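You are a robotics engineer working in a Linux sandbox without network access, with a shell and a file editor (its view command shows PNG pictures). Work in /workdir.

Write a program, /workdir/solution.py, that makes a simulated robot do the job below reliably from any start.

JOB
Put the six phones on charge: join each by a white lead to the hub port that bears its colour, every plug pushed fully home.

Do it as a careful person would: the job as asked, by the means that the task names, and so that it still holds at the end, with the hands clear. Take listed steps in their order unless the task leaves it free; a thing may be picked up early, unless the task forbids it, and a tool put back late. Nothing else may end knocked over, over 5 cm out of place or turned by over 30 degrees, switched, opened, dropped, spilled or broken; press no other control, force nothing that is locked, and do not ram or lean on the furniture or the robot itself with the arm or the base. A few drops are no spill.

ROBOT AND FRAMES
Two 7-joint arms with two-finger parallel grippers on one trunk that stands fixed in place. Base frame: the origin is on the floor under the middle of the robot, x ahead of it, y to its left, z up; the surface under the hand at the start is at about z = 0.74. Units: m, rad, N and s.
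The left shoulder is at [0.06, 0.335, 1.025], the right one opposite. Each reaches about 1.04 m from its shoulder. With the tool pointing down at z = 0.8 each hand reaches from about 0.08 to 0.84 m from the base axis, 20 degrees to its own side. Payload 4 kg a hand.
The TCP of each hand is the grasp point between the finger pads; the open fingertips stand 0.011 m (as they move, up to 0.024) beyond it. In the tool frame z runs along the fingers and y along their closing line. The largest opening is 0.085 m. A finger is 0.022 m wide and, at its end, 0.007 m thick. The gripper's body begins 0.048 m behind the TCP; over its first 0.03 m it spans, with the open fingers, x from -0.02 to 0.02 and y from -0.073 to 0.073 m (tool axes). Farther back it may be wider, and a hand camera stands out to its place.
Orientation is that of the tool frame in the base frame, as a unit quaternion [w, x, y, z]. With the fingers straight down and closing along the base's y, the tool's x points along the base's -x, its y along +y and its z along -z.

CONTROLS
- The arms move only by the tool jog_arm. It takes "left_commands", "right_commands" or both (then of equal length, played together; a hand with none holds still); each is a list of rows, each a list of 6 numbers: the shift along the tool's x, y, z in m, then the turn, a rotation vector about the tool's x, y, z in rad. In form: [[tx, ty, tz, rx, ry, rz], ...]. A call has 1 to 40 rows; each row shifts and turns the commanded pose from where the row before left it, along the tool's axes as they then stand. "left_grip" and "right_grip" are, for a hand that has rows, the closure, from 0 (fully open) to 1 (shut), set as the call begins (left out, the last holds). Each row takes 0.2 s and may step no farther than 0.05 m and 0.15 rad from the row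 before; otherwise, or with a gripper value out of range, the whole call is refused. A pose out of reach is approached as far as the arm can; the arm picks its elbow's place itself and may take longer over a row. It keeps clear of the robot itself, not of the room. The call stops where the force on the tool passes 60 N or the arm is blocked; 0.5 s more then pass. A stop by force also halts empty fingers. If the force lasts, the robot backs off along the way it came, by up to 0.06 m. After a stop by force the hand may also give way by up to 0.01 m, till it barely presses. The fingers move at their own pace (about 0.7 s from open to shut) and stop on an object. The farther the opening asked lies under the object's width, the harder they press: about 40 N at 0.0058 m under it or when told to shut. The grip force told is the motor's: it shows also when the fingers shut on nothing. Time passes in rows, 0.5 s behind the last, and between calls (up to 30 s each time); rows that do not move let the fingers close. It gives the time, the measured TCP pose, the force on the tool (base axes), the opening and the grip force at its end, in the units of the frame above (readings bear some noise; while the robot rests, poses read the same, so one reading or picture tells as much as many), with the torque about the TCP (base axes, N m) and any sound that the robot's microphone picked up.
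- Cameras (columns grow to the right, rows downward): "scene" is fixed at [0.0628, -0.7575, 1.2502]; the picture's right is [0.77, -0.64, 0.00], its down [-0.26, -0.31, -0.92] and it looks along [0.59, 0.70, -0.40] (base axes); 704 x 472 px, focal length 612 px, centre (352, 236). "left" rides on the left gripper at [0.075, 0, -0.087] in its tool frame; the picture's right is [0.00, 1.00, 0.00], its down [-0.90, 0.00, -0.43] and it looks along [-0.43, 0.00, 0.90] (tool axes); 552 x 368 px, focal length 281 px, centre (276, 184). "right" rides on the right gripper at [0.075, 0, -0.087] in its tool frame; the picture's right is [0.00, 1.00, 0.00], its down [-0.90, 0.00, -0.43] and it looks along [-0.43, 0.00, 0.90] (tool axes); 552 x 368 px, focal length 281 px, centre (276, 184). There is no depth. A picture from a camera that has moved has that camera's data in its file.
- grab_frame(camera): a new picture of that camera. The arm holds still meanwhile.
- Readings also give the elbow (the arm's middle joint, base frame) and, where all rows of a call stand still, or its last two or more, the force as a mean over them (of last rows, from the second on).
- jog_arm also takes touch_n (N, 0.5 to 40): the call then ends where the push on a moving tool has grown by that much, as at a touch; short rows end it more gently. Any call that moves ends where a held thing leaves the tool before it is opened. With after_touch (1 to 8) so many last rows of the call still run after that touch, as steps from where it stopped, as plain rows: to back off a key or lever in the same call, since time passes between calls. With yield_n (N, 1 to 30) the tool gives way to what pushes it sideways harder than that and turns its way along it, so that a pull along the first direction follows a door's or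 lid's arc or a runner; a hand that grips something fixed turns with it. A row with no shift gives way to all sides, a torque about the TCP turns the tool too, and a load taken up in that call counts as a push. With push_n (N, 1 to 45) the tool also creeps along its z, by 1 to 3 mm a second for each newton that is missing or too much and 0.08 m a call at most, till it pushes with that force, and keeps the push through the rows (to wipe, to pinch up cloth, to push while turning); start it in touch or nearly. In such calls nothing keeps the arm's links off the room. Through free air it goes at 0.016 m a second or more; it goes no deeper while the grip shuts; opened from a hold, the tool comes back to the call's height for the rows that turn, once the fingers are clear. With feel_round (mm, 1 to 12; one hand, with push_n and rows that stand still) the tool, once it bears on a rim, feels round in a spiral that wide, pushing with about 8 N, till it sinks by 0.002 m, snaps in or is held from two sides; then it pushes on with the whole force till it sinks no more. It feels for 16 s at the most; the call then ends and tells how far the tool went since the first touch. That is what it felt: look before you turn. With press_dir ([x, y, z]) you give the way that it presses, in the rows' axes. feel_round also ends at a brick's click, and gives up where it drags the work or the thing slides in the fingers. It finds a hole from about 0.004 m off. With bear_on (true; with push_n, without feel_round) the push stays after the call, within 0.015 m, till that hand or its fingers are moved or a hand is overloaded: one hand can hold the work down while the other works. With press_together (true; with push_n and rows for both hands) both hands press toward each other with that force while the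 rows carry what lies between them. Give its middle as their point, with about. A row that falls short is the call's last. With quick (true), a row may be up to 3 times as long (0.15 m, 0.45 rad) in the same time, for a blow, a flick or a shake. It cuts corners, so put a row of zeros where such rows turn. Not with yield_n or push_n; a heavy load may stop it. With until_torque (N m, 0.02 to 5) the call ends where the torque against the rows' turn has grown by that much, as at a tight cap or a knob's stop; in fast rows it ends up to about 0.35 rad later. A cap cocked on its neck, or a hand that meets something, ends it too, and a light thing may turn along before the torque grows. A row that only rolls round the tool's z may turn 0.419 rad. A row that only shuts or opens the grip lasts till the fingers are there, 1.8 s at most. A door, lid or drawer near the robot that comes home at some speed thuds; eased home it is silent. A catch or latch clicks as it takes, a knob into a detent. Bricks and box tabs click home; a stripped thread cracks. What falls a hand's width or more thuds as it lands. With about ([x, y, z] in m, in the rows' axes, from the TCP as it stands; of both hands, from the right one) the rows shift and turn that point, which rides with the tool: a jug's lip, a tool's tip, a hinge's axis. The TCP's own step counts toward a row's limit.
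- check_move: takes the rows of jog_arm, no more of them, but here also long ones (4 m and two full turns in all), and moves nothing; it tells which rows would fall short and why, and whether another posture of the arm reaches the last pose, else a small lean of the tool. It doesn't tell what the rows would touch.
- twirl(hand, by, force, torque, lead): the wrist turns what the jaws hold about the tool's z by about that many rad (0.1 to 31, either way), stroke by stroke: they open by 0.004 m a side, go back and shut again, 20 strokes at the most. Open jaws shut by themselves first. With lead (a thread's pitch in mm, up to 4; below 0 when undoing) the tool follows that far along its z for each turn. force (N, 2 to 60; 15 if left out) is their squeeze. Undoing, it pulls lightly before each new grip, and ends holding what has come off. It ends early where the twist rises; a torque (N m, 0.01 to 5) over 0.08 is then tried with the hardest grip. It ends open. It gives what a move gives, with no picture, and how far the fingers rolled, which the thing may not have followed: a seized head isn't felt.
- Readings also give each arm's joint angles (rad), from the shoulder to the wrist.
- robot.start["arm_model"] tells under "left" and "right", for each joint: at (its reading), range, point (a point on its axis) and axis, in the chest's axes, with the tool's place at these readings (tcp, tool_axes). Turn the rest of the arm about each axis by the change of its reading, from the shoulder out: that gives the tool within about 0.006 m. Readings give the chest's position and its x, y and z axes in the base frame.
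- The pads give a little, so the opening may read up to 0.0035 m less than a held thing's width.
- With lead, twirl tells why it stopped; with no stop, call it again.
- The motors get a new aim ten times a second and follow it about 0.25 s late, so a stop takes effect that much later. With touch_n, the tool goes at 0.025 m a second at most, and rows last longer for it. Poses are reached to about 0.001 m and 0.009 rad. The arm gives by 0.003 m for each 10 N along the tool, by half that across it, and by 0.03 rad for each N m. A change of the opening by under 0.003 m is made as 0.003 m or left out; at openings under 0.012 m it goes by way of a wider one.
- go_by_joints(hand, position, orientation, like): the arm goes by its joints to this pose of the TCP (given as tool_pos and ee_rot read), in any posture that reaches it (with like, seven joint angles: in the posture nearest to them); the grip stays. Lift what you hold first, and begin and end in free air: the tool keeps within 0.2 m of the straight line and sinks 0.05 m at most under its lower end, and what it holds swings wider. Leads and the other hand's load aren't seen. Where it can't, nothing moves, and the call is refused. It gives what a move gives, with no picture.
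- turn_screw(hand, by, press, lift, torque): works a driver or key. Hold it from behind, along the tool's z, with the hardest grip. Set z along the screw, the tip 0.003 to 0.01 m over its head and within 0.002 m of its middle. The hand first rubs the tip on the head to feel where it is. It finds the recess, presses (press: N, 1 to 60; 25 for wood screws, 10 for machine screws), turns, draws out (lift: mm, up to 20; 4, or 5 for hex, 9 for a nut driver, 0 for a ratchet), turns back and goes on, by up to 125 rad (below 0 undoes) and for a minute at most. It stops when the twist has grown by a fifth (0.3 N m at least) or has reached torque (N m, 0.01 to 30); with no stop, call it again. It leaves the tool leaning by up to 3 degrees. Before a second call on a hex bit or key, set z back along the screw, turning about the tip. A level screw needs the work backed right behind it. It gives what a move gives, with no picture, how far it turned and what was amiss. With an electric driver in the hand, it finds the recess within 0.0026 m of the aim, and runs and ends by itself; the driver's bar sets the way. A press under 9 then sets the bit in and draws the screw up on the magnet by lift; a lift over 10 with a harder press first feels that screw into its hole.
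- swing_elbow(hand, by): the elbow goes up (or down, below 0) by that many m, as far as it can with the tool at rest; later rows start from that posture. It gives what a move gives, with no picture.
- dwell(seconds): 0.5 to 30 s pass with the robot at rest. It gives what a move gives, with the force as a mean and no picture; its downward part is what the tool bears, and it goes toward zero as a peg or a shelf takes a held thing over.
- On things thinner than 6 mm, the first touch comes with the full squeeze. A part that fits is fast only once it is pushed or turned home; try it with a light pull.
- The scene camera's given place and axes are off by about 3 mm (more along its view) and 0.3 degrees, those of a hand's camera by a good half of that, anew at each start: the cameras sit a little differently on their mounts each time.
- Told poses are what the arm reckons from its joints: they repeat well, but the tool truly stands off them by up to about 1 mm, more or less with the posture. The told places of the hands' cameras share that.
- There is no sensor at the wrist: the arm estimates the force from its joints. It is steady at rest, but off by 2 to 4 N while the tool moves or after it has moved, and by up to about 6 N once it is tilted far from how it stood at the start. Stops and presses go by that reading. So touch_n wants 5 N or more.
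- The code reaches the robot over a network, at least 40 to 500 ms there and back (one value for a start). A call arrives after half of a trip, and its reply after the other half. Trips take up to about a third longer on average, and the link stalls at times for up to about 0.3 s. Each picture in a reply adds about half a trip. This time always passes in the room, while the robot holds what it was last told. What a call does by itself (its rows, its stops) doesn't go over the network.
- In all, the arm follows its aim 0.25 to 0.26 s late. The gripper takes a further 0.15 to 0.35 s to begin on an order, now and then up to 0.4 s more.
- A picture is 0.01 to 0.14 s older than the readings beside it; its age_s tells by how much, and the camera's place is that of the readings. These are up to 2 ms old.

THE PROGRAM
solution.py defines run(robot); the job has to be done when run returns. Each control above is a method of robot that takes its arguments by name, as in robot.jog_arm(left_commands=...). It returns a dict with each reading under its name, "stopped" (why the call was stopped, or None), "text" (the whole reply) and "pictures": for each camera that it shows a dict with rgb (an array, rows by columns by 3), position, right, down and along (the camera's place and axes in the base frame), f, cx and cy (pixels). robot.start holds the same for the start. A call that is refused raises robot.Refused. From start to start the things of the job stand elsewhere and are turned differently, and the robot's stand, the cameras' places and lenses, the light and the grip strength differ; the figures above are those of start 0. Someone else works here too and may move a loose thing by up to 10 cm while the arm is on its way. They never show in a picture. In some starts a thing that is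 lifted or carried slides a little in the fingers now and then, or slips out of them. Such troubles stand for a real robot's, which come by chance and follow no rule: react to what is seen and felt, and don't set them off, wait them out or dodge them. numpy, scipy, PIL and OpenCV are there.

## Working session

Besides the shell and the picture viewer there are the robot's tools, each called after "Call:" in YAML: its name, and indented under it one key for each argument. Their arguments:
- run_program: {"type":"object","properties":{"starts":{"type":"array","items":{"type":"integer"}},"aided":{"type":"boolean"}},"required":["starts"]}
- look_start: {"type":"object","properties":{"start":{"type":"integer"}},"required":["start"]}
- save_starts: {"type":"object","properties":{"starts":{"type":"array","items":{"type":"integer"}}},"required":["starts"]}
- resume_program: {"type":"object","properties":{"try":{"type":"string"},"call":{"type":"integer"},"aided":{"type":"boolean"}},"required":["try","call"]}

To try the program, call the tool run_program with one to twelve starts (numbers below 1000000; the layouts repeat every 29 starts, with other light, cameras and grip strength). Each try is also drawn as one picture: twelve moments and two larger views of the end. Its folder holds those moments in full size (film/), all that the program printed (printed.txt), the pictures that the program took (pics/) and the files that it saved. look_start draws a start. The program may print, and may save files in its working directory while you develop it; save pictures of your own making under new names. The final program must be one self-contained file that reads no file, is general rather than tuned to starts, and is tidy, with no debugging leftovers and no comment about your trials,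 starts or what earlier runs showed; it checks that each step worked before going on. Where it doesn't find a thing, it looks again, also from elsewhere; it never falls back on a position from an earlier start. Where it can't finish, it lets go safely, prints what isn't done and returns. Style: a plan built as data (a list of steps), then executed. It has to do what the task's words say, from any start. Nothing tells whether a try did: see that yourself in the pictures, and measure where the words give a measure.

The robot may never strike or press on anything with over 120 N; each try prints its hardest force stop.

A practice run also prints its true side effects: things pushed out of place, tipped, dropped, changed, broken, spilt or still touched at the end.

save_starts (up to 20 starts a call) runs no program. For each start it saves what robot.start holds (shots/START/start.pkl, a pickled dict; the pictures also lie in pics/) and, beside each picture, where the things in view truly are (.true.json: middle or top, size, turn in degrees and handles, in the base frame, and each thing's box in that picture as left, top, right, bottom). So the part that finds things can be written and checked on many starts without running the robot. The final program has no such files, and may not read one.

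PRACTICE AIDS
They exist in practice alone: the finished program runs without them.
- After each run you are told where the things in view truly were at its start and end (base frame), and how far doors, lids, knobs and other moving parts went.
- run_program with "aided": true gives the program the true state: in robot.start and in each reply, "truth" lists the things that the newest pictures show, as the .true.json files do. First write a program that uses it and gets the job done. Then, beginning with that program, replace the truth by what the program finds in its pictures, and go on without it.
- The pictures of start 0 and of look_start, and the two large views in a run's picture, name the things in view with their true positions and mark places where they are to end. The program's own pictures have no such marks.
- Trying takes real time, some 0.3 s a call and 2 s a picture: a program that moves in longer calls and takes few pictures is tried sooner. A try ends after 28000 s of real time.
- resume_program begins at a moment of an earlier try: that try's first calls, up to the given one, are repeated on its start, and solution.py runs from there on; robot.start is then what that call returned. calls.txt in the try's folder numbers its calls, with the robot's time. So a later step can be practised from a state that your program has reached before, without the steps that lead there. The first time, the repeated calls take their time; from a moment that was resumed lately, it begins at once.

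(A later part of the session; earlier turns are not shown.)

```bash
cd /workdir && cat src/c_view.py src/d_site.py
```

```text
# ---------------------------------------------------------------- pictures

class View:
    """A picture, with the camera that took it from the point eye."""

    def __init__(self, shot, eye):
        self.rgb = shot["rgb"].astype(np.float32)
        self.grey = self.rgb @ np.float32([0.5, 0.35, 0.15])
        self.axes = np.array([shot["right"], shot["down"], shot["along"]])
        self.eye = eye
        self.lens = np.array([[shot["f"], 0, shot["cx"] - 0.5], [0, shot["f"], shot["cy"] - 0.5], [0, 0, 1]])

    def edge_ways(self):
        """For each pixel a vector at twice the angle of the slope there; its length is near 1 on any clear edge."""
        smooth = cv2.GaussianBlur(self.rgb, (0, 0), 0.7)
        slope = cv2.Sobel(smooth, -1, 1, 0) + 1j * cv2.Sobel(smooth, -1, 0, 1)
        power = (np.abs(slope) ** 2).sum(2)
        scale = np.maximum(power, 0.5 * cv2.dilate(power, np.ones((3, 3)))) + 3 * np.percentile(power, 40) + 30
        ways = (slope ** 2).sum(2) / scale
        return np.dstack([ways.real, ways.imag]).astype(np.float32)

    def project(self, points):
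        seen = (np.asarray(points) - self.eye) @ (self.lens @ self.axes).T
        return seen[..., :2] / seen[..., 2:]

    def sees(self, point, border=6):
        pixel, size = self.project(point), vec(*self.grey.shape[::-1])
        return (point - self.eye) @ self.axes[2] > 0 and (pixel > border).all() and (pixel < size - border).all()

    def sample(self, pixels):
        u, v = np.moveaxis(pixels.astype(np.float32), -1, 0)
        return cv2.remap(self.rgb, u, v, cv2.INTER_CUBIC, borderMode=cv2.BORDER_REPLICATE)

    def flatten(self, sheet, image=None):
        """The picture as if painted on a sheet; black where the sheet is out of view."""
        rays = np.column_stack([sheet.step * sheet.frame.rot[:, 1], sheet.step * sheet.frame.rot[:, 0],
                                sheet.point(0, 0) - self.eye])
        return cv2.warpPerspective(self.rgb if image is None else image, self.lens @ self.axes @ rays,
                                   sheet.shape[::-1], flags=cv2.INTER_LINEAR | cv2.WARP_INVERSE_MAP)


class Sheet:
    """A grid round the origin of a frame: rows run along the frame's x, columns along its y."""

    def __init__(self, frame, half_x, half_y, step):
        self.frame, self.step = frame, step
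        self.middle = np.round(vec(half_x, half_y) / step).astype(int)
        self.shape = tuple(int(n) for n in 2 * self.middle + 1)

    def point(self, row, column):
        return self.frame.point(np.append((vec(row, column) - self.middle) * self.step, 0))

    def mean(self, image, size, at=(0, 0)):
        """For each cell, the mean over a rectangle of this size that lies off the cell by at."""
        def comb(length):
            cells = length / self.step
            reach = int(np.ceil(cells / 2 - 0.5))
            weights = np.clip(cells / 2 + 0.5 - np.abs(np.arange(-reach, reach + 1)), 0, 1)
            return (weights / weights.sum()).astype(np.float32)
        means = cv2.sepFilter2D(image, -1, comb(size[1]), comb(size[0]))
        if at == (0, 0):
            return means
        shift = np.float32([[1, 0, -at[1] / self.step], [0, 1, -at[0] / self.step]])
        return cv2.warpAffine(means, shift, self.shape[::-1])

    def only_middle(self, score, reach):
        """The score with all that lies farther than reach from the origin made worthless."""
        steps = int(reach / self.step)
        window = tuple(slice(middle - steps, middle + steps + 1) for middle in self.middle)
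        kept = np.full(self.shape, score.min())
        kept[window] = score[window]
        return kept

    def peak(self, score):
        """The place and the height of the highest score."""
        row, column = np.unravel_index(score.argmax(), score.shape)
        shifts = []
        for line, k in ((score[:, column], row), (score[row], column)):
            a, b, c = line[k - 1:k + 2] if 0 < k < len(line) - 1 else (0, 1, 0)
            shifts.append(0.5 * (c - a) / max(2 * b - a - c, 1e-9))
        return self.point(row + shifts[0], column + shifts[1]), float(score[row, column])


def meeting_point(views, points):
    """Where the lines from the cameras through these points meet, and by how much they miss."""
    across = [np.eye(3) - np.outer(d, d) for d in (unit(p - view.eye) for view, p in zip(views, points))]
    spot = np.linalg.solve(sum(across), sum(m @ view.eye for m, view in zip(across, views)))
    return spot, max(norm(m @ (spot - view.eye)) for m, view in zip(across, views))


def saturation(rgb):
    return (rgb.max(-1) - rgb.min(-1)) / (rgb.max(-1) + 25)


def seek_edges(view, starts, ends, brighter, reach, trust=1.0):
    """Look across short stretches for an edge that, with this much trust, is brighter on the side of these points.

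    Gives the pixel where each edge was found, its normal, and how steep it is."""
    a, b = view.project(starts), view.project(ends)
    middle = (a + b) / 2
    normal = unit(b - a) @ np.array([[0.0, 1], [-1, 0]])
    normal *= np.sign(((view.project(brighter) - middle) * normal).sum(1))[:, None]
    steps = np.arange(-reach - 0.75, reach + 0.76, 0.25)
    profile = np.mean([view.sample((middle + share * (b - a))[:, None] + steps[:, None] * normal[:, None])
                       for share in (-0.4, -0.2, 0, 0.2, 0.4)], 0)
    change = profile[:, 6:] - profile[:, :-6]
    slope = np.sqrt((change ** 2).mean(2)) * np.where(change.sum(2) > 0, 1, 1 - np.reshape(trust, (-1, 1)))
    before, top, after = slope[:, :-2], slope[:, 1:-1], slope[:, 2:]
    crests = top * ((top >= before) & (top >= after))
    best = (np.sqrt(crests) * np.exp(-0.5 * (steps[4:-4] / reach) ** 2)).argmax(1)
    before, top, after, crest = (part[np.arange(len(best)), best] for part in (before, top, after, crests))
    nudge = np.clip(0.5 * (after - before) / np.maximum(2 * top - before - after, 1e-6), -1, 1)
    return middle + (steps[best + 4] + 0.25 * nudge)[:, None] * normal, normal, crest


def stretches(start, end, count):
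    """A line cut into equal stretches: their starts and their ends."""
    cuts = np.linspace(start, end, count + 1)
    return cuts[:-1], cuts[1:]


def find_mount(shot, tool):
    """The camera's place in the tool frame, from the grey strips on the sides of the open fingers."""
    inner, outer, rear = 44.35 * MM, 49.52 * MM, -26.06 * MM
    pieces, brighter = [], []
    for side in (1, -1):
        for start, end, count in (((inner, rear + 0.002), (inner, rear + 0.03), 8),
                                  ((outer, rear + 0.002), (outer, rear + 0.02), 5),
                                  ((inner + 0.0008, rear), (outer - 0.0008, rear), 3)):
            pieces.append(stretches(*(vec(PAD_HALF, side * y, z) for y, z in (start, end)), count))
            brighter += [vec(PAD_HALF, side * (inner + outer) / 2, rear + 0.015)] * count
    starts, ends = (tool.point(np.vstack(part)) for part in zip(*pieces))
    view = View(shot, tool.point(CAMERA))

    def misses(shift):
        view.eye = tool.point(CAMERA + shift * MM)
        return ((view.project((starts + ends) / 2) - pixels) * normals).sum(1)

    shift = np.zeros(3)
    for reach in (12, 5, 2):
        view.eye = tool.point(CAMERA + shift * MM)
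        pixels, normals, _ = seek_edges(view, starts, ends, tool.point(brighter), reach)
        shift = least_squares(misses, shift, loss="cauchy", f_scale=reach / 4).x
    return CAMERA + shift * MM if np.median(np.abs(misses(shift))) < 0.4 else None


# ---------------------------------------------------------------- the hub and the phones

TABLE_ABOUT = 0.74
HUB_HEIGHT = 0.041
PORT_ROW = (np.arange(6) - 2.5) * 0.042
LABEL_SIZE, LABEL_OFF = (0.010, 0.034), -0.026
HUES = {"red": 0, "orange": 25, "yellow": 50, "green": 130, "blue": 222, "purple": 272}


@dataclass(frozen=True)
class Kind:
    """A kind of plug. Sizes are thickness, width and length: x, y and z of the plug's own frame,
    whose origin is the middle of the body's front face and whose z points to the tip."""
    name: str
    body: tuple
    tip: tuple
    hole: tuple


LARGE = Kind("large", (0.008, 0.016, 0.021), (0.0045, 0.012, 0.009), (0.006, 0.0135))
SMALL = Kind("small", (0.0065, 0.0124, 0.0195), (0.0026, 0.0082, 0.0066), (0.0035, 0.0094))


def find_hub(view):
    """The frame of the hub's top, from its row of coloured labels on white; None if it is not in view."""
    colour = saturation(view.rgb)
    white = np.clip(view.rgb.min(2) / (0.8 * np.percentile(view.grey, 99)), 0, 1)
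    best = (0.33, None)
    for heading in sorted(range(-30, 31, 3), key=abs):
        sheet = Sheet(Pose(vec(0.5, 0, TABLE_ABOUT + HUB_HEIGHT), turn(Z, heading)), 0.4, 0.55, 2 * MM)
        flat_colour, flat_white = view.flatten(sheet, colour), view.flatten(sheet, white)
        label = sheet.mean(flat_colour, LABEL_SIZE, (LABEL_OFF, 0))
        beside = sheet.mean(flat_colour, LABEL_SIZE, (LABEL_OFF / 2, 0))
        top = np.minimum(*(sheet.mean(flat_white, (0.008, 0.04), (x, 0)) for x in (-0.011, 0.011)))
        port = np.sqrt(np.maximum(label - beside, 0)) * top
        row = sum(sheet.mean(port, (sheet.step, sheet.step), (0, y)) for y in PORT_ROW) / len(PORT_ROW)
        place, score = sheet.peak(row)
        if score > best[0]:
            best = (score, Pose(place, sheet.frame.rot))
    return best[1]


def spot_hole(view, near, kind, reach):
    """The middle of a socket for this kind of plug, in the plane of the frame near; None if it doesn't show.

    A socket is darker than its rim on all four sides."""
    if not view.sees(near.pos, 12):
        return None
    depth, width = kind.hole
    band = 0.7 * MM
    sheet = Sheet(near, reach + 0.006, reach + 0.01, 0.15 * MM)
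    flat = view.flatten(sheet, np.log(view.rgb.mean(2) + 20))
    rises = []
    for size, at in (((band, width - 2 * MM), X[:2]), ((depth - MM, band), Y[:2])):
        for side in (1, -1):
            rim, inside = (sheet.mean(flat, size, tuple(side * at * (vec(depth, width) + way * band) / 2))
                           for way in (1, -1))
            rises.append(np.maximum(rim - inside, 0))
    place, contrast = sheet.peak(sheet.only_middle(np.prod(rises, 0) ** 0.25, reach))
    spot_hole.c=contrast
    inside = np.abs(near.local(place)).max() < reach - 2 * sheet.step
    return place if inside and contrast > 0.06 else None


def locate_hole(views, near, kind, reach):
    """The middle of a socket from two views or more; None if they don't agree on one."""
    seen = [(view, spot_hole(view, near, kind, reach)) for view in views]
    seen = [(view, place) for view, place in seen if place is not None]
    if len(seen) < 2:
        return None
    place, miss = meeting_point(*zip(*seen))
    return place if miss < 1.2 * MM else None


def measure_hub(views, rough):
    """The frame of the hub's top, from its ports; None if too few of them show."""
    found = [(y, locate_hole(views, rough.shifted(y * rough.rot[:, 1]), LARGE, 0.012)) for y in PORT_ROW]
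    found = [(y, place) for y, place in found if place is not None]
    if len(found) < 4:
        return None
    slope, middle = np.polyfit([y for y, _ in found], np.array([place for _, place in found]), 1)
    if max(norm(middle + y * slope - place) for y, place in found) > 3 * MM:
        return None
    return Pose(middle, turn(Z, bearing(slope) - 90))


def find_sockets(views, hub):
    """The middles of the sockets in the phones' tops: colourless spots in a coloured edge."""
    colours = [saturation(view.rgb) for view in views]
    sheets, scores = [], []
    for height in np.arange(0.08, 0.18, 0.004):
        sheet = Sheet(hub.shifted(hub.rot @ vec(0.12, 0, height)), 0.13, 0.24, MM)
        answers = []
        for view, colour in zip(views, colours):
            flat = view.flatten(sheet, colour)
            around = [sheet.mean(flat, (0.005, 0.01), (0, y)) for y in (-0.013, 0.013)]
            around += [sheet.mean(flat, (0.0015, 0.012), (x, 0)) + 0.1 for x in (-0.0042, 0.0042)]
            answers.append(np.min(around, 0) - sheet.mean(flat, (0.004, 0.01)))
        sheets.append(sheet)
        scores.append(np.sort(answers, 0)[-2])
    scores, sockets = np.array(scores), []
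    while scores.max() > 0.1 and len(sockets) < len(PORT_ROW):
        level, row, column = np.unravel_index(scores.argmax(), scores.shape)
        scores[:, max(row - 25, 0):row + 25, max(column - 35, 0):column + 35] = 0
        place = locate_hole(views, Pose(sheets[level].point(row, column), hub.rot), SMALL, 0.004)
        if place is not None:
            sockets.append(place)
    return sockets


def hue_at(views, frame, half_x, half_y, white):
    """The hue, in degrees, of the most colourful part of a patch."""
    sheet = Sheet(frame, half_x, half_y, 0.5 * MM)
    pixels = np.vstack([view.flatten(sheet).reshape(-1, 3) for view in views]) / white
    chroma = pixels.max(1) - pixels.min(1)
    colour = np.median(pixels[chroma >= np.percentile(chroma, 60)], 0)
    return float(cv2.cvtColor(np.float32([[colour]]), cv2.COLOR_RGB2HSV)[0, 0, 0])


def name_colours(hues):
    """One colour name for each hue, no name twice; None if the hues don't fit the names."""
    misfit = np.abs(wrap(np.array(hues)[:, None] - np.array(list(HUES.values()))))
    rows, columns = linear_sum_assignment(misfit ** 2)
    return [list(HUES)[k] for k in columns] if misfit[rows, columns].max() < 30 else None


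def read_colours(views, hub, sockets):
    """The hub's ports and the phones' sockets, each by its colour's name; None if a colour is unclear."""
    strip = Sheet(hub.shifted(0.012 * hub.rot[:, 0]), 0.004, 0.12, MM)
    white = np.median(np.vstack([view.flatten(strip).reshape(-1, 3) for view in views]), 0)
    ports = [hub.point([0, y, 0]) for y in PORT_ROW]
    labels = name_colours([hue_at(views, Pose(port + LABEL_OFF * hub.rot[:, 0], hub.rot), 0.004, 0.015, white)
                           for port in ports])
    cases = name_colours([hue_at(views, Pose(socket, hub.rot), 0.003, 0.02, white) for socket in sockets])
    return (dict(zip(labels, ports)), dict(zip(cases, sockets))) if labels and cases else None
```

```bash
cd /workdir && cat src/e_plugs.py src/f_hand.py
```

```text
# ---------------------------------------------------------------- plugs in pictures

ROUNDING = 0.85 * MM                    # of a plug's edges
SLEEVE_RADII = 2.8 * MM, 2.3 * MM       # of the sleeve behind its body


@dataclass
class Sighting:
    """A plug as seen: where the middle of its body is, and where it points."""
    kind: Kind
    pos: np.ndarray
    heading: float
    score: float
    crowding: float


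def whiteness(view, hidden=()):
    """For each pixel, by what share it is brighter than the ground round it; 0 on colours and on hidden blocks."""
    small = cv2.resize(view.grey, None, fx=0.25, fy=0.25, interpolation=cv2.INTER_AREA).astype(np.uint8)
    floor = 0.85 * np.median(small[:small.shape[0] * 3 // 5])
    window = 2 * int(np.clip(3.0 / (view.eye[2] - TABLE_ABOUT), 7, 25)) + 1
    ground = cv2.resize(cv2.medianBlur(np.maximum(small, np.uint8(floor)), window), view.grey.shape[::-1])
    white = (np.maximum(view.grey / (ground + 1.0) - 1, 0) * (saturation(view.rgb) < 0.25)).astype(np.float32)
    for block in hidden:
        corners = block.frame.point(list(itertools.product(*zip(block.low, block.high))))
        if ((corners - view.eye) @ view.axes[2]).min() > 0.01:
            cv2.fillConvexPoly(white, cv2.convexHull(view.project(corners).astype(np.int32)), 0)
    return white


def match_outline(view, white, frame, kind, reach):
    """How well a plug fits near the origin of a frame whose x is the way it points and whose y is its width.

    Gives the place of the body's middle, the score, and how much white lies right beside it."""
    thick, wide, long = kind.body
    sight = (frame.pos - view.eye) @ frame.rot
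    long, wide = vec(long, wide) + 0.25 * thick * np.abs(sight[:2] / sight[2])
    sheet = Sheet(frame, reach + 0.034, reach + 0.026, 0.7 * MM)
    flat = view.flatten(sheet, white)
    row, column = sheet.middle
    level = max(np.percentile(flat[row - 8:row + 9, column - 8:column + 9], 80), 0.25)
    flat = np.clip((flat / level - 0.2) / 0.5, 0, 1).astype(np.float32)

    def pair(size, x, y):
        return sheet.mean(flat, size, (x, y)) + sheet.mean(flat, size, (x, -y))

    neck = np.minimum(sheet.mean(flat, (0.008, 0.003), (-long / 2 - 0.005, 0)),
                      sheet.mean(flat, (0.008, 0.003), (-long / 2 - 0.014, 0)) + 0.2)
    flanks = pair((long, 0.003), 0, wide / 2 + 0.0018) / 2
    shoulders = pair((0.003, wide / 2 - 0.003), -long / 2 - 0.002, wide / 4 + 0.0025) / 2
    ahead = sheet.mean(flat, (0.006, 0.006), (long / 2 + kind.tip[2] + 0.004, 0))
    rim = pair((long - 0.001, 0.002), 0, wide / 2 - 0.0013) / 2
    ends = sum(sheet.mean(flat, (0.002, wide - 0.001), (x, 0)) for x in (long / 2 - 0.0013, 0.0013 - long / 2)) / 2
    score = (0.3 * sheet.mean(flat, (long, wide)) + 0.3 * rim + 0.2 * ends + 0.2 * neck
             - 0.35 * flanks - 0.25 * shoulders - 0.15 * ahead)
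    score = sheet.only_middle(score, reach)
    best = np.unravel_index(score.argmax(), sheet.shape)
    return sheet.point(*best), float(score[best]), float(pair((0.026, 0.011), 0, wide / 2 + 0.0075)[best])


def lying_plugs(view, area, half_x, half_y, hidden):
    """The plugs that lie on the table round the origin of the frame area, the clearest first."""
    white = whiteness(view, hidden)
    sheet = Sheet(area.shifted(0.005 * Z), half_x, half_y, 1.5 * MM)
    flat = view.flatten(sheet, np.clip((white - 0.08) / 0.3, 0, 1))
    bulk = sheet.mean(flat, (0.0095, 0.0095))
    bulk = np.where(bulk > 0.8, bulk + sheet.mean(flat, (0.018, 0.018)), 0) * (sheet.mean(flat, (0.05, 0.05)) < 0.6)
    found = []
    for _ in range(40):
        if bulk.max() <= 0:
            break
        row, column = np.unravel_index(bulk.argmax(), bulk.shape)
        cv2.circle(bulk, (int(column), int(row)), 9, 0, -1)
        place = sheet.point(row, column)

        def attempt(kind, heading, reach):
            pos, score, crowding = match_outline(view, white, Pose(place, turn(Z, heading)), kind, reach)
            return Sighting(kind, pos, wrap(heading), score, crowding)

        best = max((attempt(kind, heading, 0.008) for kind in (LARGE, SMALL) for heading in range(0, 360, 15)),
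                   key=lambda plug: plug.score)
        place = best.pos
        best = max((attempt(kind, best.heading + more, 0.003) for kind in (LARGE, SMALL) for more in range(-10, 11, 2)),
                   key=lambda plug: plug.score)
        if best.score > 0.68:
            found.append(best)
    found.sort(key=lambda plug: -plug.score)
    return [plug for k, plug in enumerate(found) if all(norm(plug.pos - other.pos) > 0.011 for other in found[:k])]


@functools.cache
def plug_edges(kind):
    """The edges of a plug's body and tip, cut into stretches: starts, ends, the normals of the two faces that
    meet there, how round they are, and the widths of those faces."""
    edges = []
    for size, length, rounding in ((kind.body, -kind.body[2], ROUNDING), (kind.tip, kind.tip[2], ROUNDING / 3)):
        half = vec(*size) / 2 - rounding
        for axis, a, b in itertools.product(range(3), (1, -1), (1, -1)):
            way, one, two = np.roll(np.eye(3), -axis, 0)
            middle = length / 2 * Z + half * (a * one + b * two)
            pieces = stretches(middle - half * way, middle + half * way, int(np.ceil(size[axis] / 0.003)))
            edges += [(start, end, (a * one, b * two), rounding, (two @ size, one @ size))
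                      for start, end in zip(*pieces) if length < 0 or start[2] > 0.002]
    return [np.array(part) for part in zip(*edges)]


def plug_outline(kind, eye):
    """The lines that a plug shows from a point, in its own frame: starts, ends, outward normals, and whether
    each is a border of the white part."""
    starts, ends, faces, rounding, widths = plug_edges(kind)
    middles = (starts + ends) / 2
    shown = (faces * unit(eye - middles)[:, None]).sum(2) * widths
    border, crease = shown.prod(1) < 0, (shown.min(1) > 1.5 * MM) & (middles[:, 2] < 0)
    normals = unit(np.cross(ends - starts, eye - middles))
    normals *= np.sign((normals * faces.sum(1)).sum(1, keepdims=True))
    bulge = rounding[:, None] * np.where(border[:, None], normals, unit(faces.sum(1)))
    across = unit(np.cross(Z, eye))
    by_sleeve = (faces[..., 2].min(1) < 0) & (np.abs(middles @ across) < 0.0035)
    kept = (border | crease) & ~by_sleeve
    lines = list(zip(*(part[kept] for part in (starts + bulge, ends + bulge, normals, border & (middles[:, 2] < 0)))))
    for normal in (across, -across):
        sleeve = (radius * normal - (kind.body[2] + back) * Z for radius, back in zip(SLEEVE_RADII, (0.004, 0.01)))
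        lines += [(start, end, normal, True) for start, end in zip(*stretches(*sleeve, 2))]
    return [np.array(part) for part in zip(*lines)]


def middle_of(plug, kind):
    return plug.point([0, 0, -kind.body[2] / 2])


def slide_outline(view, kind, plug, reach, count=1):
    """Slide a plug's outline over a picture by up to so many pixels; the best scores, and the poses there.

    Its two sides and the lines across it all have to show."""
    starts, ends, _, _ = plug_outline(kind, plug.local(view.eye))
    a, b = view.project(plug.point(starts)), view.project(plug.point(ends))
    ways = (b - a) @ [1j, -1]
    lengths, ways = np.abs(ways), ways ** 2 / np.abs(ways)
    parts = np.where(np.abs(ends - starts)[:, 2] < 1e-6, 2, starts @ np.cross(Z, plug.local(view.eye)) > 0)
    corner = np.floor(np.minimum(a, b).min(0)).astype(int)
    size = np.ceil(np.maximum(a, b).max(0)).astype(int) - corner + 1
    templates = np.zeros((3, size[1], size[0], 2), np.float32)
    weights = np.column_stack([ways.real, ways.imag]) / np.bincount(parts, 4 * lengths)[parts, None]
    for share in (0.125, 0.375, 0.625, 0.875):
        columns, rows = np.round(a + share * (b - a) - corner).astype(int).T
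        np.add.at(templates, (parts, rows, columns), weights)
    window = cv2.warpAffine(view.edge_ways, np.float32([[1, 0, reach - corner[0]], [0, 1, reach - corner[1]]]),
                            tuple(int(n) for n in size + 2 * reach), flags=cv2.INTER_NEAREST)
    scores = np.array([cv2.matchTemplate(window, template, cv2.TM_CCORR) for template in templates])
    scores = (scores.mean(0) + scores.min(0)) / 2
    if reach > 50:
        clutter = cv2.blur(np.linalg.norm(window, axis=2), (41, 41))
        scores -= clutter[size[1] // 2:, size[0] // 2:][:len(scores), :len(scores)]
    scale = (plug.pos - view.eye) @ view.axes[2] / view.lens[0, 0]
    found = []
    for _ in range(count):
        _, score, _, best = cv2.minMaxLoc(scores)
        cv2.circle(scores, best, 10, -1, -1)
        found.append((score, plug.shifted(scale * (vec(*best) - reach) @ view.axes[:2])))
    return found


def fit_plug(views, kind, guesses, freedom, trust, reaches=(3, 2, 1.5)):
    """The pose of a plug whose outline fits all pictures, as it was in the last one, and the share that shows.

    Guesses are its poses in the pictures, and freedom tells by how many mm and degrees they may be off, along and
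    about the plug's axes. Trust tells how sure it is that the plug is brighter than what lies behind it."""
    def moved(change, k):
        sway = change[6 + 3 * k:9 + 3 * k] if k < len(views) - 1 else 0
        rot = Rotation.from_rotvec(np.radians(change[3:6])).as_matrix()
        return guesses[k] * Pose((change[:3] + sway) * MM + middle - rot @ middle, rot)

    def misses(change):
        gaps = [weight * ((view.project(moved(change, k).point(points)) - pixels) * normals).sum(1)
                for k, (view, (points, pixels, normals, weight)) in enumerate(zip(views, edges))]
        return np.concatenate(gaps + [0.3 * change / spread])

    middle = vec(0, 0, -kind.body[2] / 2)
    spread = np.concatenate([freedom, np.full(3 * len(views) - 3, 0.7)])
    change = np.zeros(len(spread))
    for reach in reaches:
        edges = []
        for k, view in enumerate(views):
            pose = moved(change, k)
            starts, ends, outward, white = plug_outline(kind, pose.local(view.eye))
            pixels, normals, steep = seek_edges(view, pose.point(starts), pose.point(ends),
                                                pose.point(starts - 2 * MM * outward), reach, trust * white)
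            edges.append(((starts + ends) / 2, pixels, normals, np.clip((steep - 3) / 10, 0.01, 1)))
        change = least_squares(misses, change, loss="cauchy", f_scale=reach / 4, max_nfev=12).x
    weights = np.concatenate([edge[3] for edge in edges])
    near = np.exp(-(misses(change)[:len(weights)] / weights / 0.8) ** 2)
    return moved(change, len(views) - 1), float((weights * near).mean())


def hanging_pose(kind, middle, heading, pitch, roll):
    rot = turn(Z, heading) @ turn(X, roll) @ underhand(0, pitch)
    return Pose(middle + kind.body[2] / 2 * rot[:, 2], rot)


def hanging_spots(view, near, kind):
    """Where a picture seems to show the middle of a hanging plug, with scores."""
    heading, spots = bearing(near - view.eye), []
    for share, yaw, roll in itertools.product((0.85, 1, 1.18), (-60, -30, 0, 30, 60, 90), range(-24, 25, 8)):
        guess = hanging_pose(kind, view.eye + share * (near - view.eye), heading + yaw, 0, roll)
        spots += [(score, middle_of(plug, kind)) for score, plug in slide_outline(view, kind, guess, 90, 3)]
    kept = []
    for score, place in sorted(spots, key=lambda spot: -spot[0]):
        if len(kept) < 6 and all(norm(view.project(place) - view.project(other)) > 6 for _, other in kept):
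            kept.append((score, place))
    return kept


def hanging_plug(views, near, kind):
    """The pose of a plug that hangs near a place, from two pictures; its x points back toward the last camera."""
    pairs = []
    for spots in itertools.product(*(hanging_spots(view, near, kind) for view in views)):
        scores, places = zip(*spots)
        place, miss = meeting_point(views, places)
        if miss < 0.004 and (np.abs(place - near) < (0.1, 0.1, 0.05)).all():
            pairs.append((sum(scores) - 50 * miss, place))
    matches, slants = [], range(-20, 21, 10)
    for _, place in sorted(pairs, key=lambda pair: -pair[0])[:2]:
        for yaw, pitch, roll in itertools.product(range(-80, 81, 20), slants, slants):
            guess = hanging_pose(kind, place, bearing(place - views[-1].eye) + yaw, pitch, roll)
            scores, plugs = zip(*(slide_outline(view, kind, guess, 4)[0] for view in views))
            matches.append((np.mean(scores), Pose(meeting_point(views, [plug.pos for plug in plugs])[0], guess.rot)))
    fits = [fit_plug(views, kind, [guess] * 2, [20] * 6, 0.6)
            for _, guess in sorted(matches, key=lambda match: -match[0])[:6]]
    plug, share = max(fits, key=lambda fit: fit[1], default=(None, 0))
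    print('   fits', [round(f[1], 2) for f in fits])
    if share < 0.4:
        return None
    return plug if plug.local(views[-1].eye)[0] > 0 else plug * Pose(np.zeros(3), turn(Z, 180))


def follow_plug(view, kind, last, freedom):
    """The pose of a plug that may have moved a little since it was last seen, and the share of it that shows."""
    middle, fits = middle_of(last, kind), []
    for farther, pitch in itertools.product((0, -3, 3), (0, -10, 10)):
        guess = last.turned(turn(last.rot[:, 1], pitch), middle).shifted(farther * MM * unit(middle - view.eye))
        plug, share = fit_plug([view], kind, [slide_outline(view, kind, guess, 16)[0][1]], freedom, 0.3)
        fits.append((plug, share - 0.3 * norm(last.turn_to(plug)) - 5 * norm(middle_of(plug, kind) - middle)))
    return max(fits, key=lambda fit: fit[1])


# ---------------------------------------------------------------- hands

LEAD_LENGTH = 0.47
LEAD_SPAN = 0.38        # the farthest that its two plugs are taken apart


class Rig:
    """The robot with its latest readings, its two hands and what they have to keep clear of."""

    def __init__(self, robot):
        self.robot, self.reading = robot, dict(robot.start)
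        self.blocks = [TRUNK, Block(BASE, (0.28, -1, 0), (2, 1, TABLE_ABOUT + 0.21), 0.03)]
        self.left, self.right = Hand(self, "left", 1, LARGE), Hand(self, "right", -1, SMALL)
        self.left.other, self.right.other = self.right, self.left
        self.hands = self.left, self.right
        self.sounds = []

    def call(self, control, **arguments):
        try:
            reply = getattr(self.robot, control)(**arguments)
        except self.robot.Refused as refusal:
            raise NoWay(f"{control} was refused: {refusal}") from None
        self.reading.update(reply)
        if reply.get("heard"):
            self.sounds.append(str(reply["heard"]))
            print('   heard', reply["heard"], control, self.reading['t'])
        for hand in self.hands:
            if hand.plug and hand.opening < hand.kind.body[1] - 3 * MM:
                hand.plug = None
                raise Slipped(f"the plug slipped out of the {hand.name} hand")
        return reply

    def go_together(self, goals, stray=0.05):
        """Take both hands to their goals by turns, never farther apart than the lead between them allows."""
        goals = dict(goals)
        while goals:
            moved = False
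            for hand, (goal, then) in list(goals.items()):
                for share in (1, 0.7, 0.4):
                    stop = hand.pose.toward(goal, share)
                    if share < 1 and norm(stop.pos - hand.pose.pos) < 0.03:
                        break
                    try:
                        hand.go(stop, stray, (hand.other.pose.pos, LEAD_SPAN), then if share == 1 else None)
                    except NoWay:
                        continue
                    moved = True
                    if share == 1:
                        del goals[hand]
                    break
            if not moved:
                raise NoWay("the hands are in each other's way")

    def wait(self, seconds):
        self.call("dwell", seconds=seconds)


class Hand:
    """One arm with its gripper and its camera. Each hand deals with one kind of plug."""

    def __init__(self, rig, name, side, kind):
        self.rig, self.name, self.side, self.kind = rig, name, side, kind
        self.arm = Arm(rig.reading["arm_model"][name], np.array(rig.reading["chest position"]))
        self.other = None
        self.mount = CAMERA
        self.plug = None    # the pose, in the tool frame, of the plug that it holds

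    def _read(self, what):
        return self.rig.reading[f"{self.name}_{what}"]

    @property
    def pose(self):
        w, x, y, z = self._read("ee_rot")
        return Pose(np.array(self._read("tool_pos")), Rotation.from_quat([x, y, z, w]).as_matrix())

    @property
    def joints(self):
        return np.array(self._read("joint angles"))

    @property
    def opening(self):
        return self._read("width")

    @property
    def force(self):
        return np.array(self._read("ft_force"))

    def planner(self, alone=False, opening=None):
        middles, radii = self.other.arm.balls(self.other.joints[None], self.other.opening)
        other = (middles[0] + 10 * alone * Z, radii)
        return Planner(self.arm, self.opening if opening is None else opening, self.rig.blocks, other)

    def go(self, goal, stray=0.15, tether=None, then=None):
        """Go through free air; tether is a point and the farthest that the hand may get from it."""
        if tether is not None and norm(goal.pos - tether[0]) > max(tether[1], norm(self.pose.pos - tether[0])):
            raise NoWay("the lead is too short")
        sway = 1.5 if self.plug else np.inf
        for pose, joints in self.planner().route(self.joints, self.pose, goal, stray, sway, tether, then):
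            self._travel(pose, joints)

    def _travel(self, pose, joints):
        """Go by the joints; in two halves where the robot won't go the whole way at once."""
        x, y, z, w = Rotation.from_matrix(pose.rot).as_quat().tolist()
        try:
            reply = self.rig.call("go_by_joints", hand=self.name, position=pose.pos.tolist(),
                                  orientation=[w, x, y, z], like=joints.tolist())
        except NoWay:
            if np.abs(joints - self.joints).max() < 0.6:
                raise
            halfway = (joints + self.joints) / 2
            tcp, tool = self.arm.chain(halfway[None])[:2]
            self._travel(Pose(tcp[0], tool[0]), halfway)
            return self._travel(pose, joints)
        if norm(self.pose.pos - pose.pos) > 0.01:
            raise Setback(f"the {self.name} arm was held up: {reply['stopped']}")

    def ranked(self, poses, alone=False):
        """These poses, those that the arm reaches best first; each has to be a little better than those before it."""
        planner = self.planner(alone)
        efforts = [planner.effort(pose) + 0.15 * k for k, pose in enumerate(poses)]
        return [poses[k] for k in np.argsort(efforts, kind="stable")]

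    def go_any(self, poses, **options):
        """Go to the best of these poses to which there is a way."""
        for pose in self.ranked(poses):
            try:
                return self.go(pose, **options)
            except NoWay:
                continue
        raise NoWay(f"the {self.name} arm has no safe way to {np.round(poses[0].pos, 3)}")

    def jog(self, goal, step=0.02, **options):
        """Go a short way in a straight line, by this much in each row."""
        start = self.pose
        shift, twist = goal.pos - start.pos, start.turn_to(goal)
        count = int(np.clip(np.ceil(max(norm(shift) / step, norm(twist) / 0.1)), 1, 40))
        rows = [np.concatenate([shift @ start.toward(goal, k / count).rot, twist]) / count for k in range(count)]
        return self.rig.call("jog_arm", **{f"{self.name}_commands": np.array(rows).tolist()}, **options)

    def nudge(self, shift, step=0.02, **options):
        return self.jog(self.pose.shifted(shift), step, **options)

    def open_to(self, opening):
        closure = float(np.clip(1 - opening / FULL_OPENING, 0, 1))
        return self.nudge(np.zeros(3), **{f"{self.name}_grip": closure})

    def grip(self, plug):
        """Shut the fingers on a plug at this pose, which they draw into their middle; tell whether they hold it."""
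        held = self.pose.inverse() * plug
        middle, way = middle_of(held, self.kind) * (1, 0, 1), unit(held.rot[:, 2] * (1, 0, 1))
        self.open_to(0)
        if abs(self.opening - self.kind.body[1]) < 1.5 * MM:
            self.plug = Pose(middle + self.kind.body[2] / 2 * way, np.column_stack([np.cross(Y, way), Y, way]))
        return self.plug is not None

    def release(self, opening):
        self.plug = None
        self.open_to(opening)

    def _shot(self):
        return self.rig.call("grab_frame", camera=self.name)["pictures"][self.name]

    def look(self):
        return View(self._shot(), self.pose.point(self.mount))

    def look_down(self, eye, lean=20):
        rots = [overhand(-self.side * heading, lean) for heading in (0, 20, -20, 40, -40)]
        self.go_any([Pose(eye - rot @ self.mount, rot) for rot in rots])
        return self.look()

    def measure_mount(self):
        """Tell whether the camera's place could be measured; the fingers have to be fully open."""
        mount = find_mount(self._shot(), self.pose)
        if mount is not None:
            self.mount = mount
        return mount is not None
```

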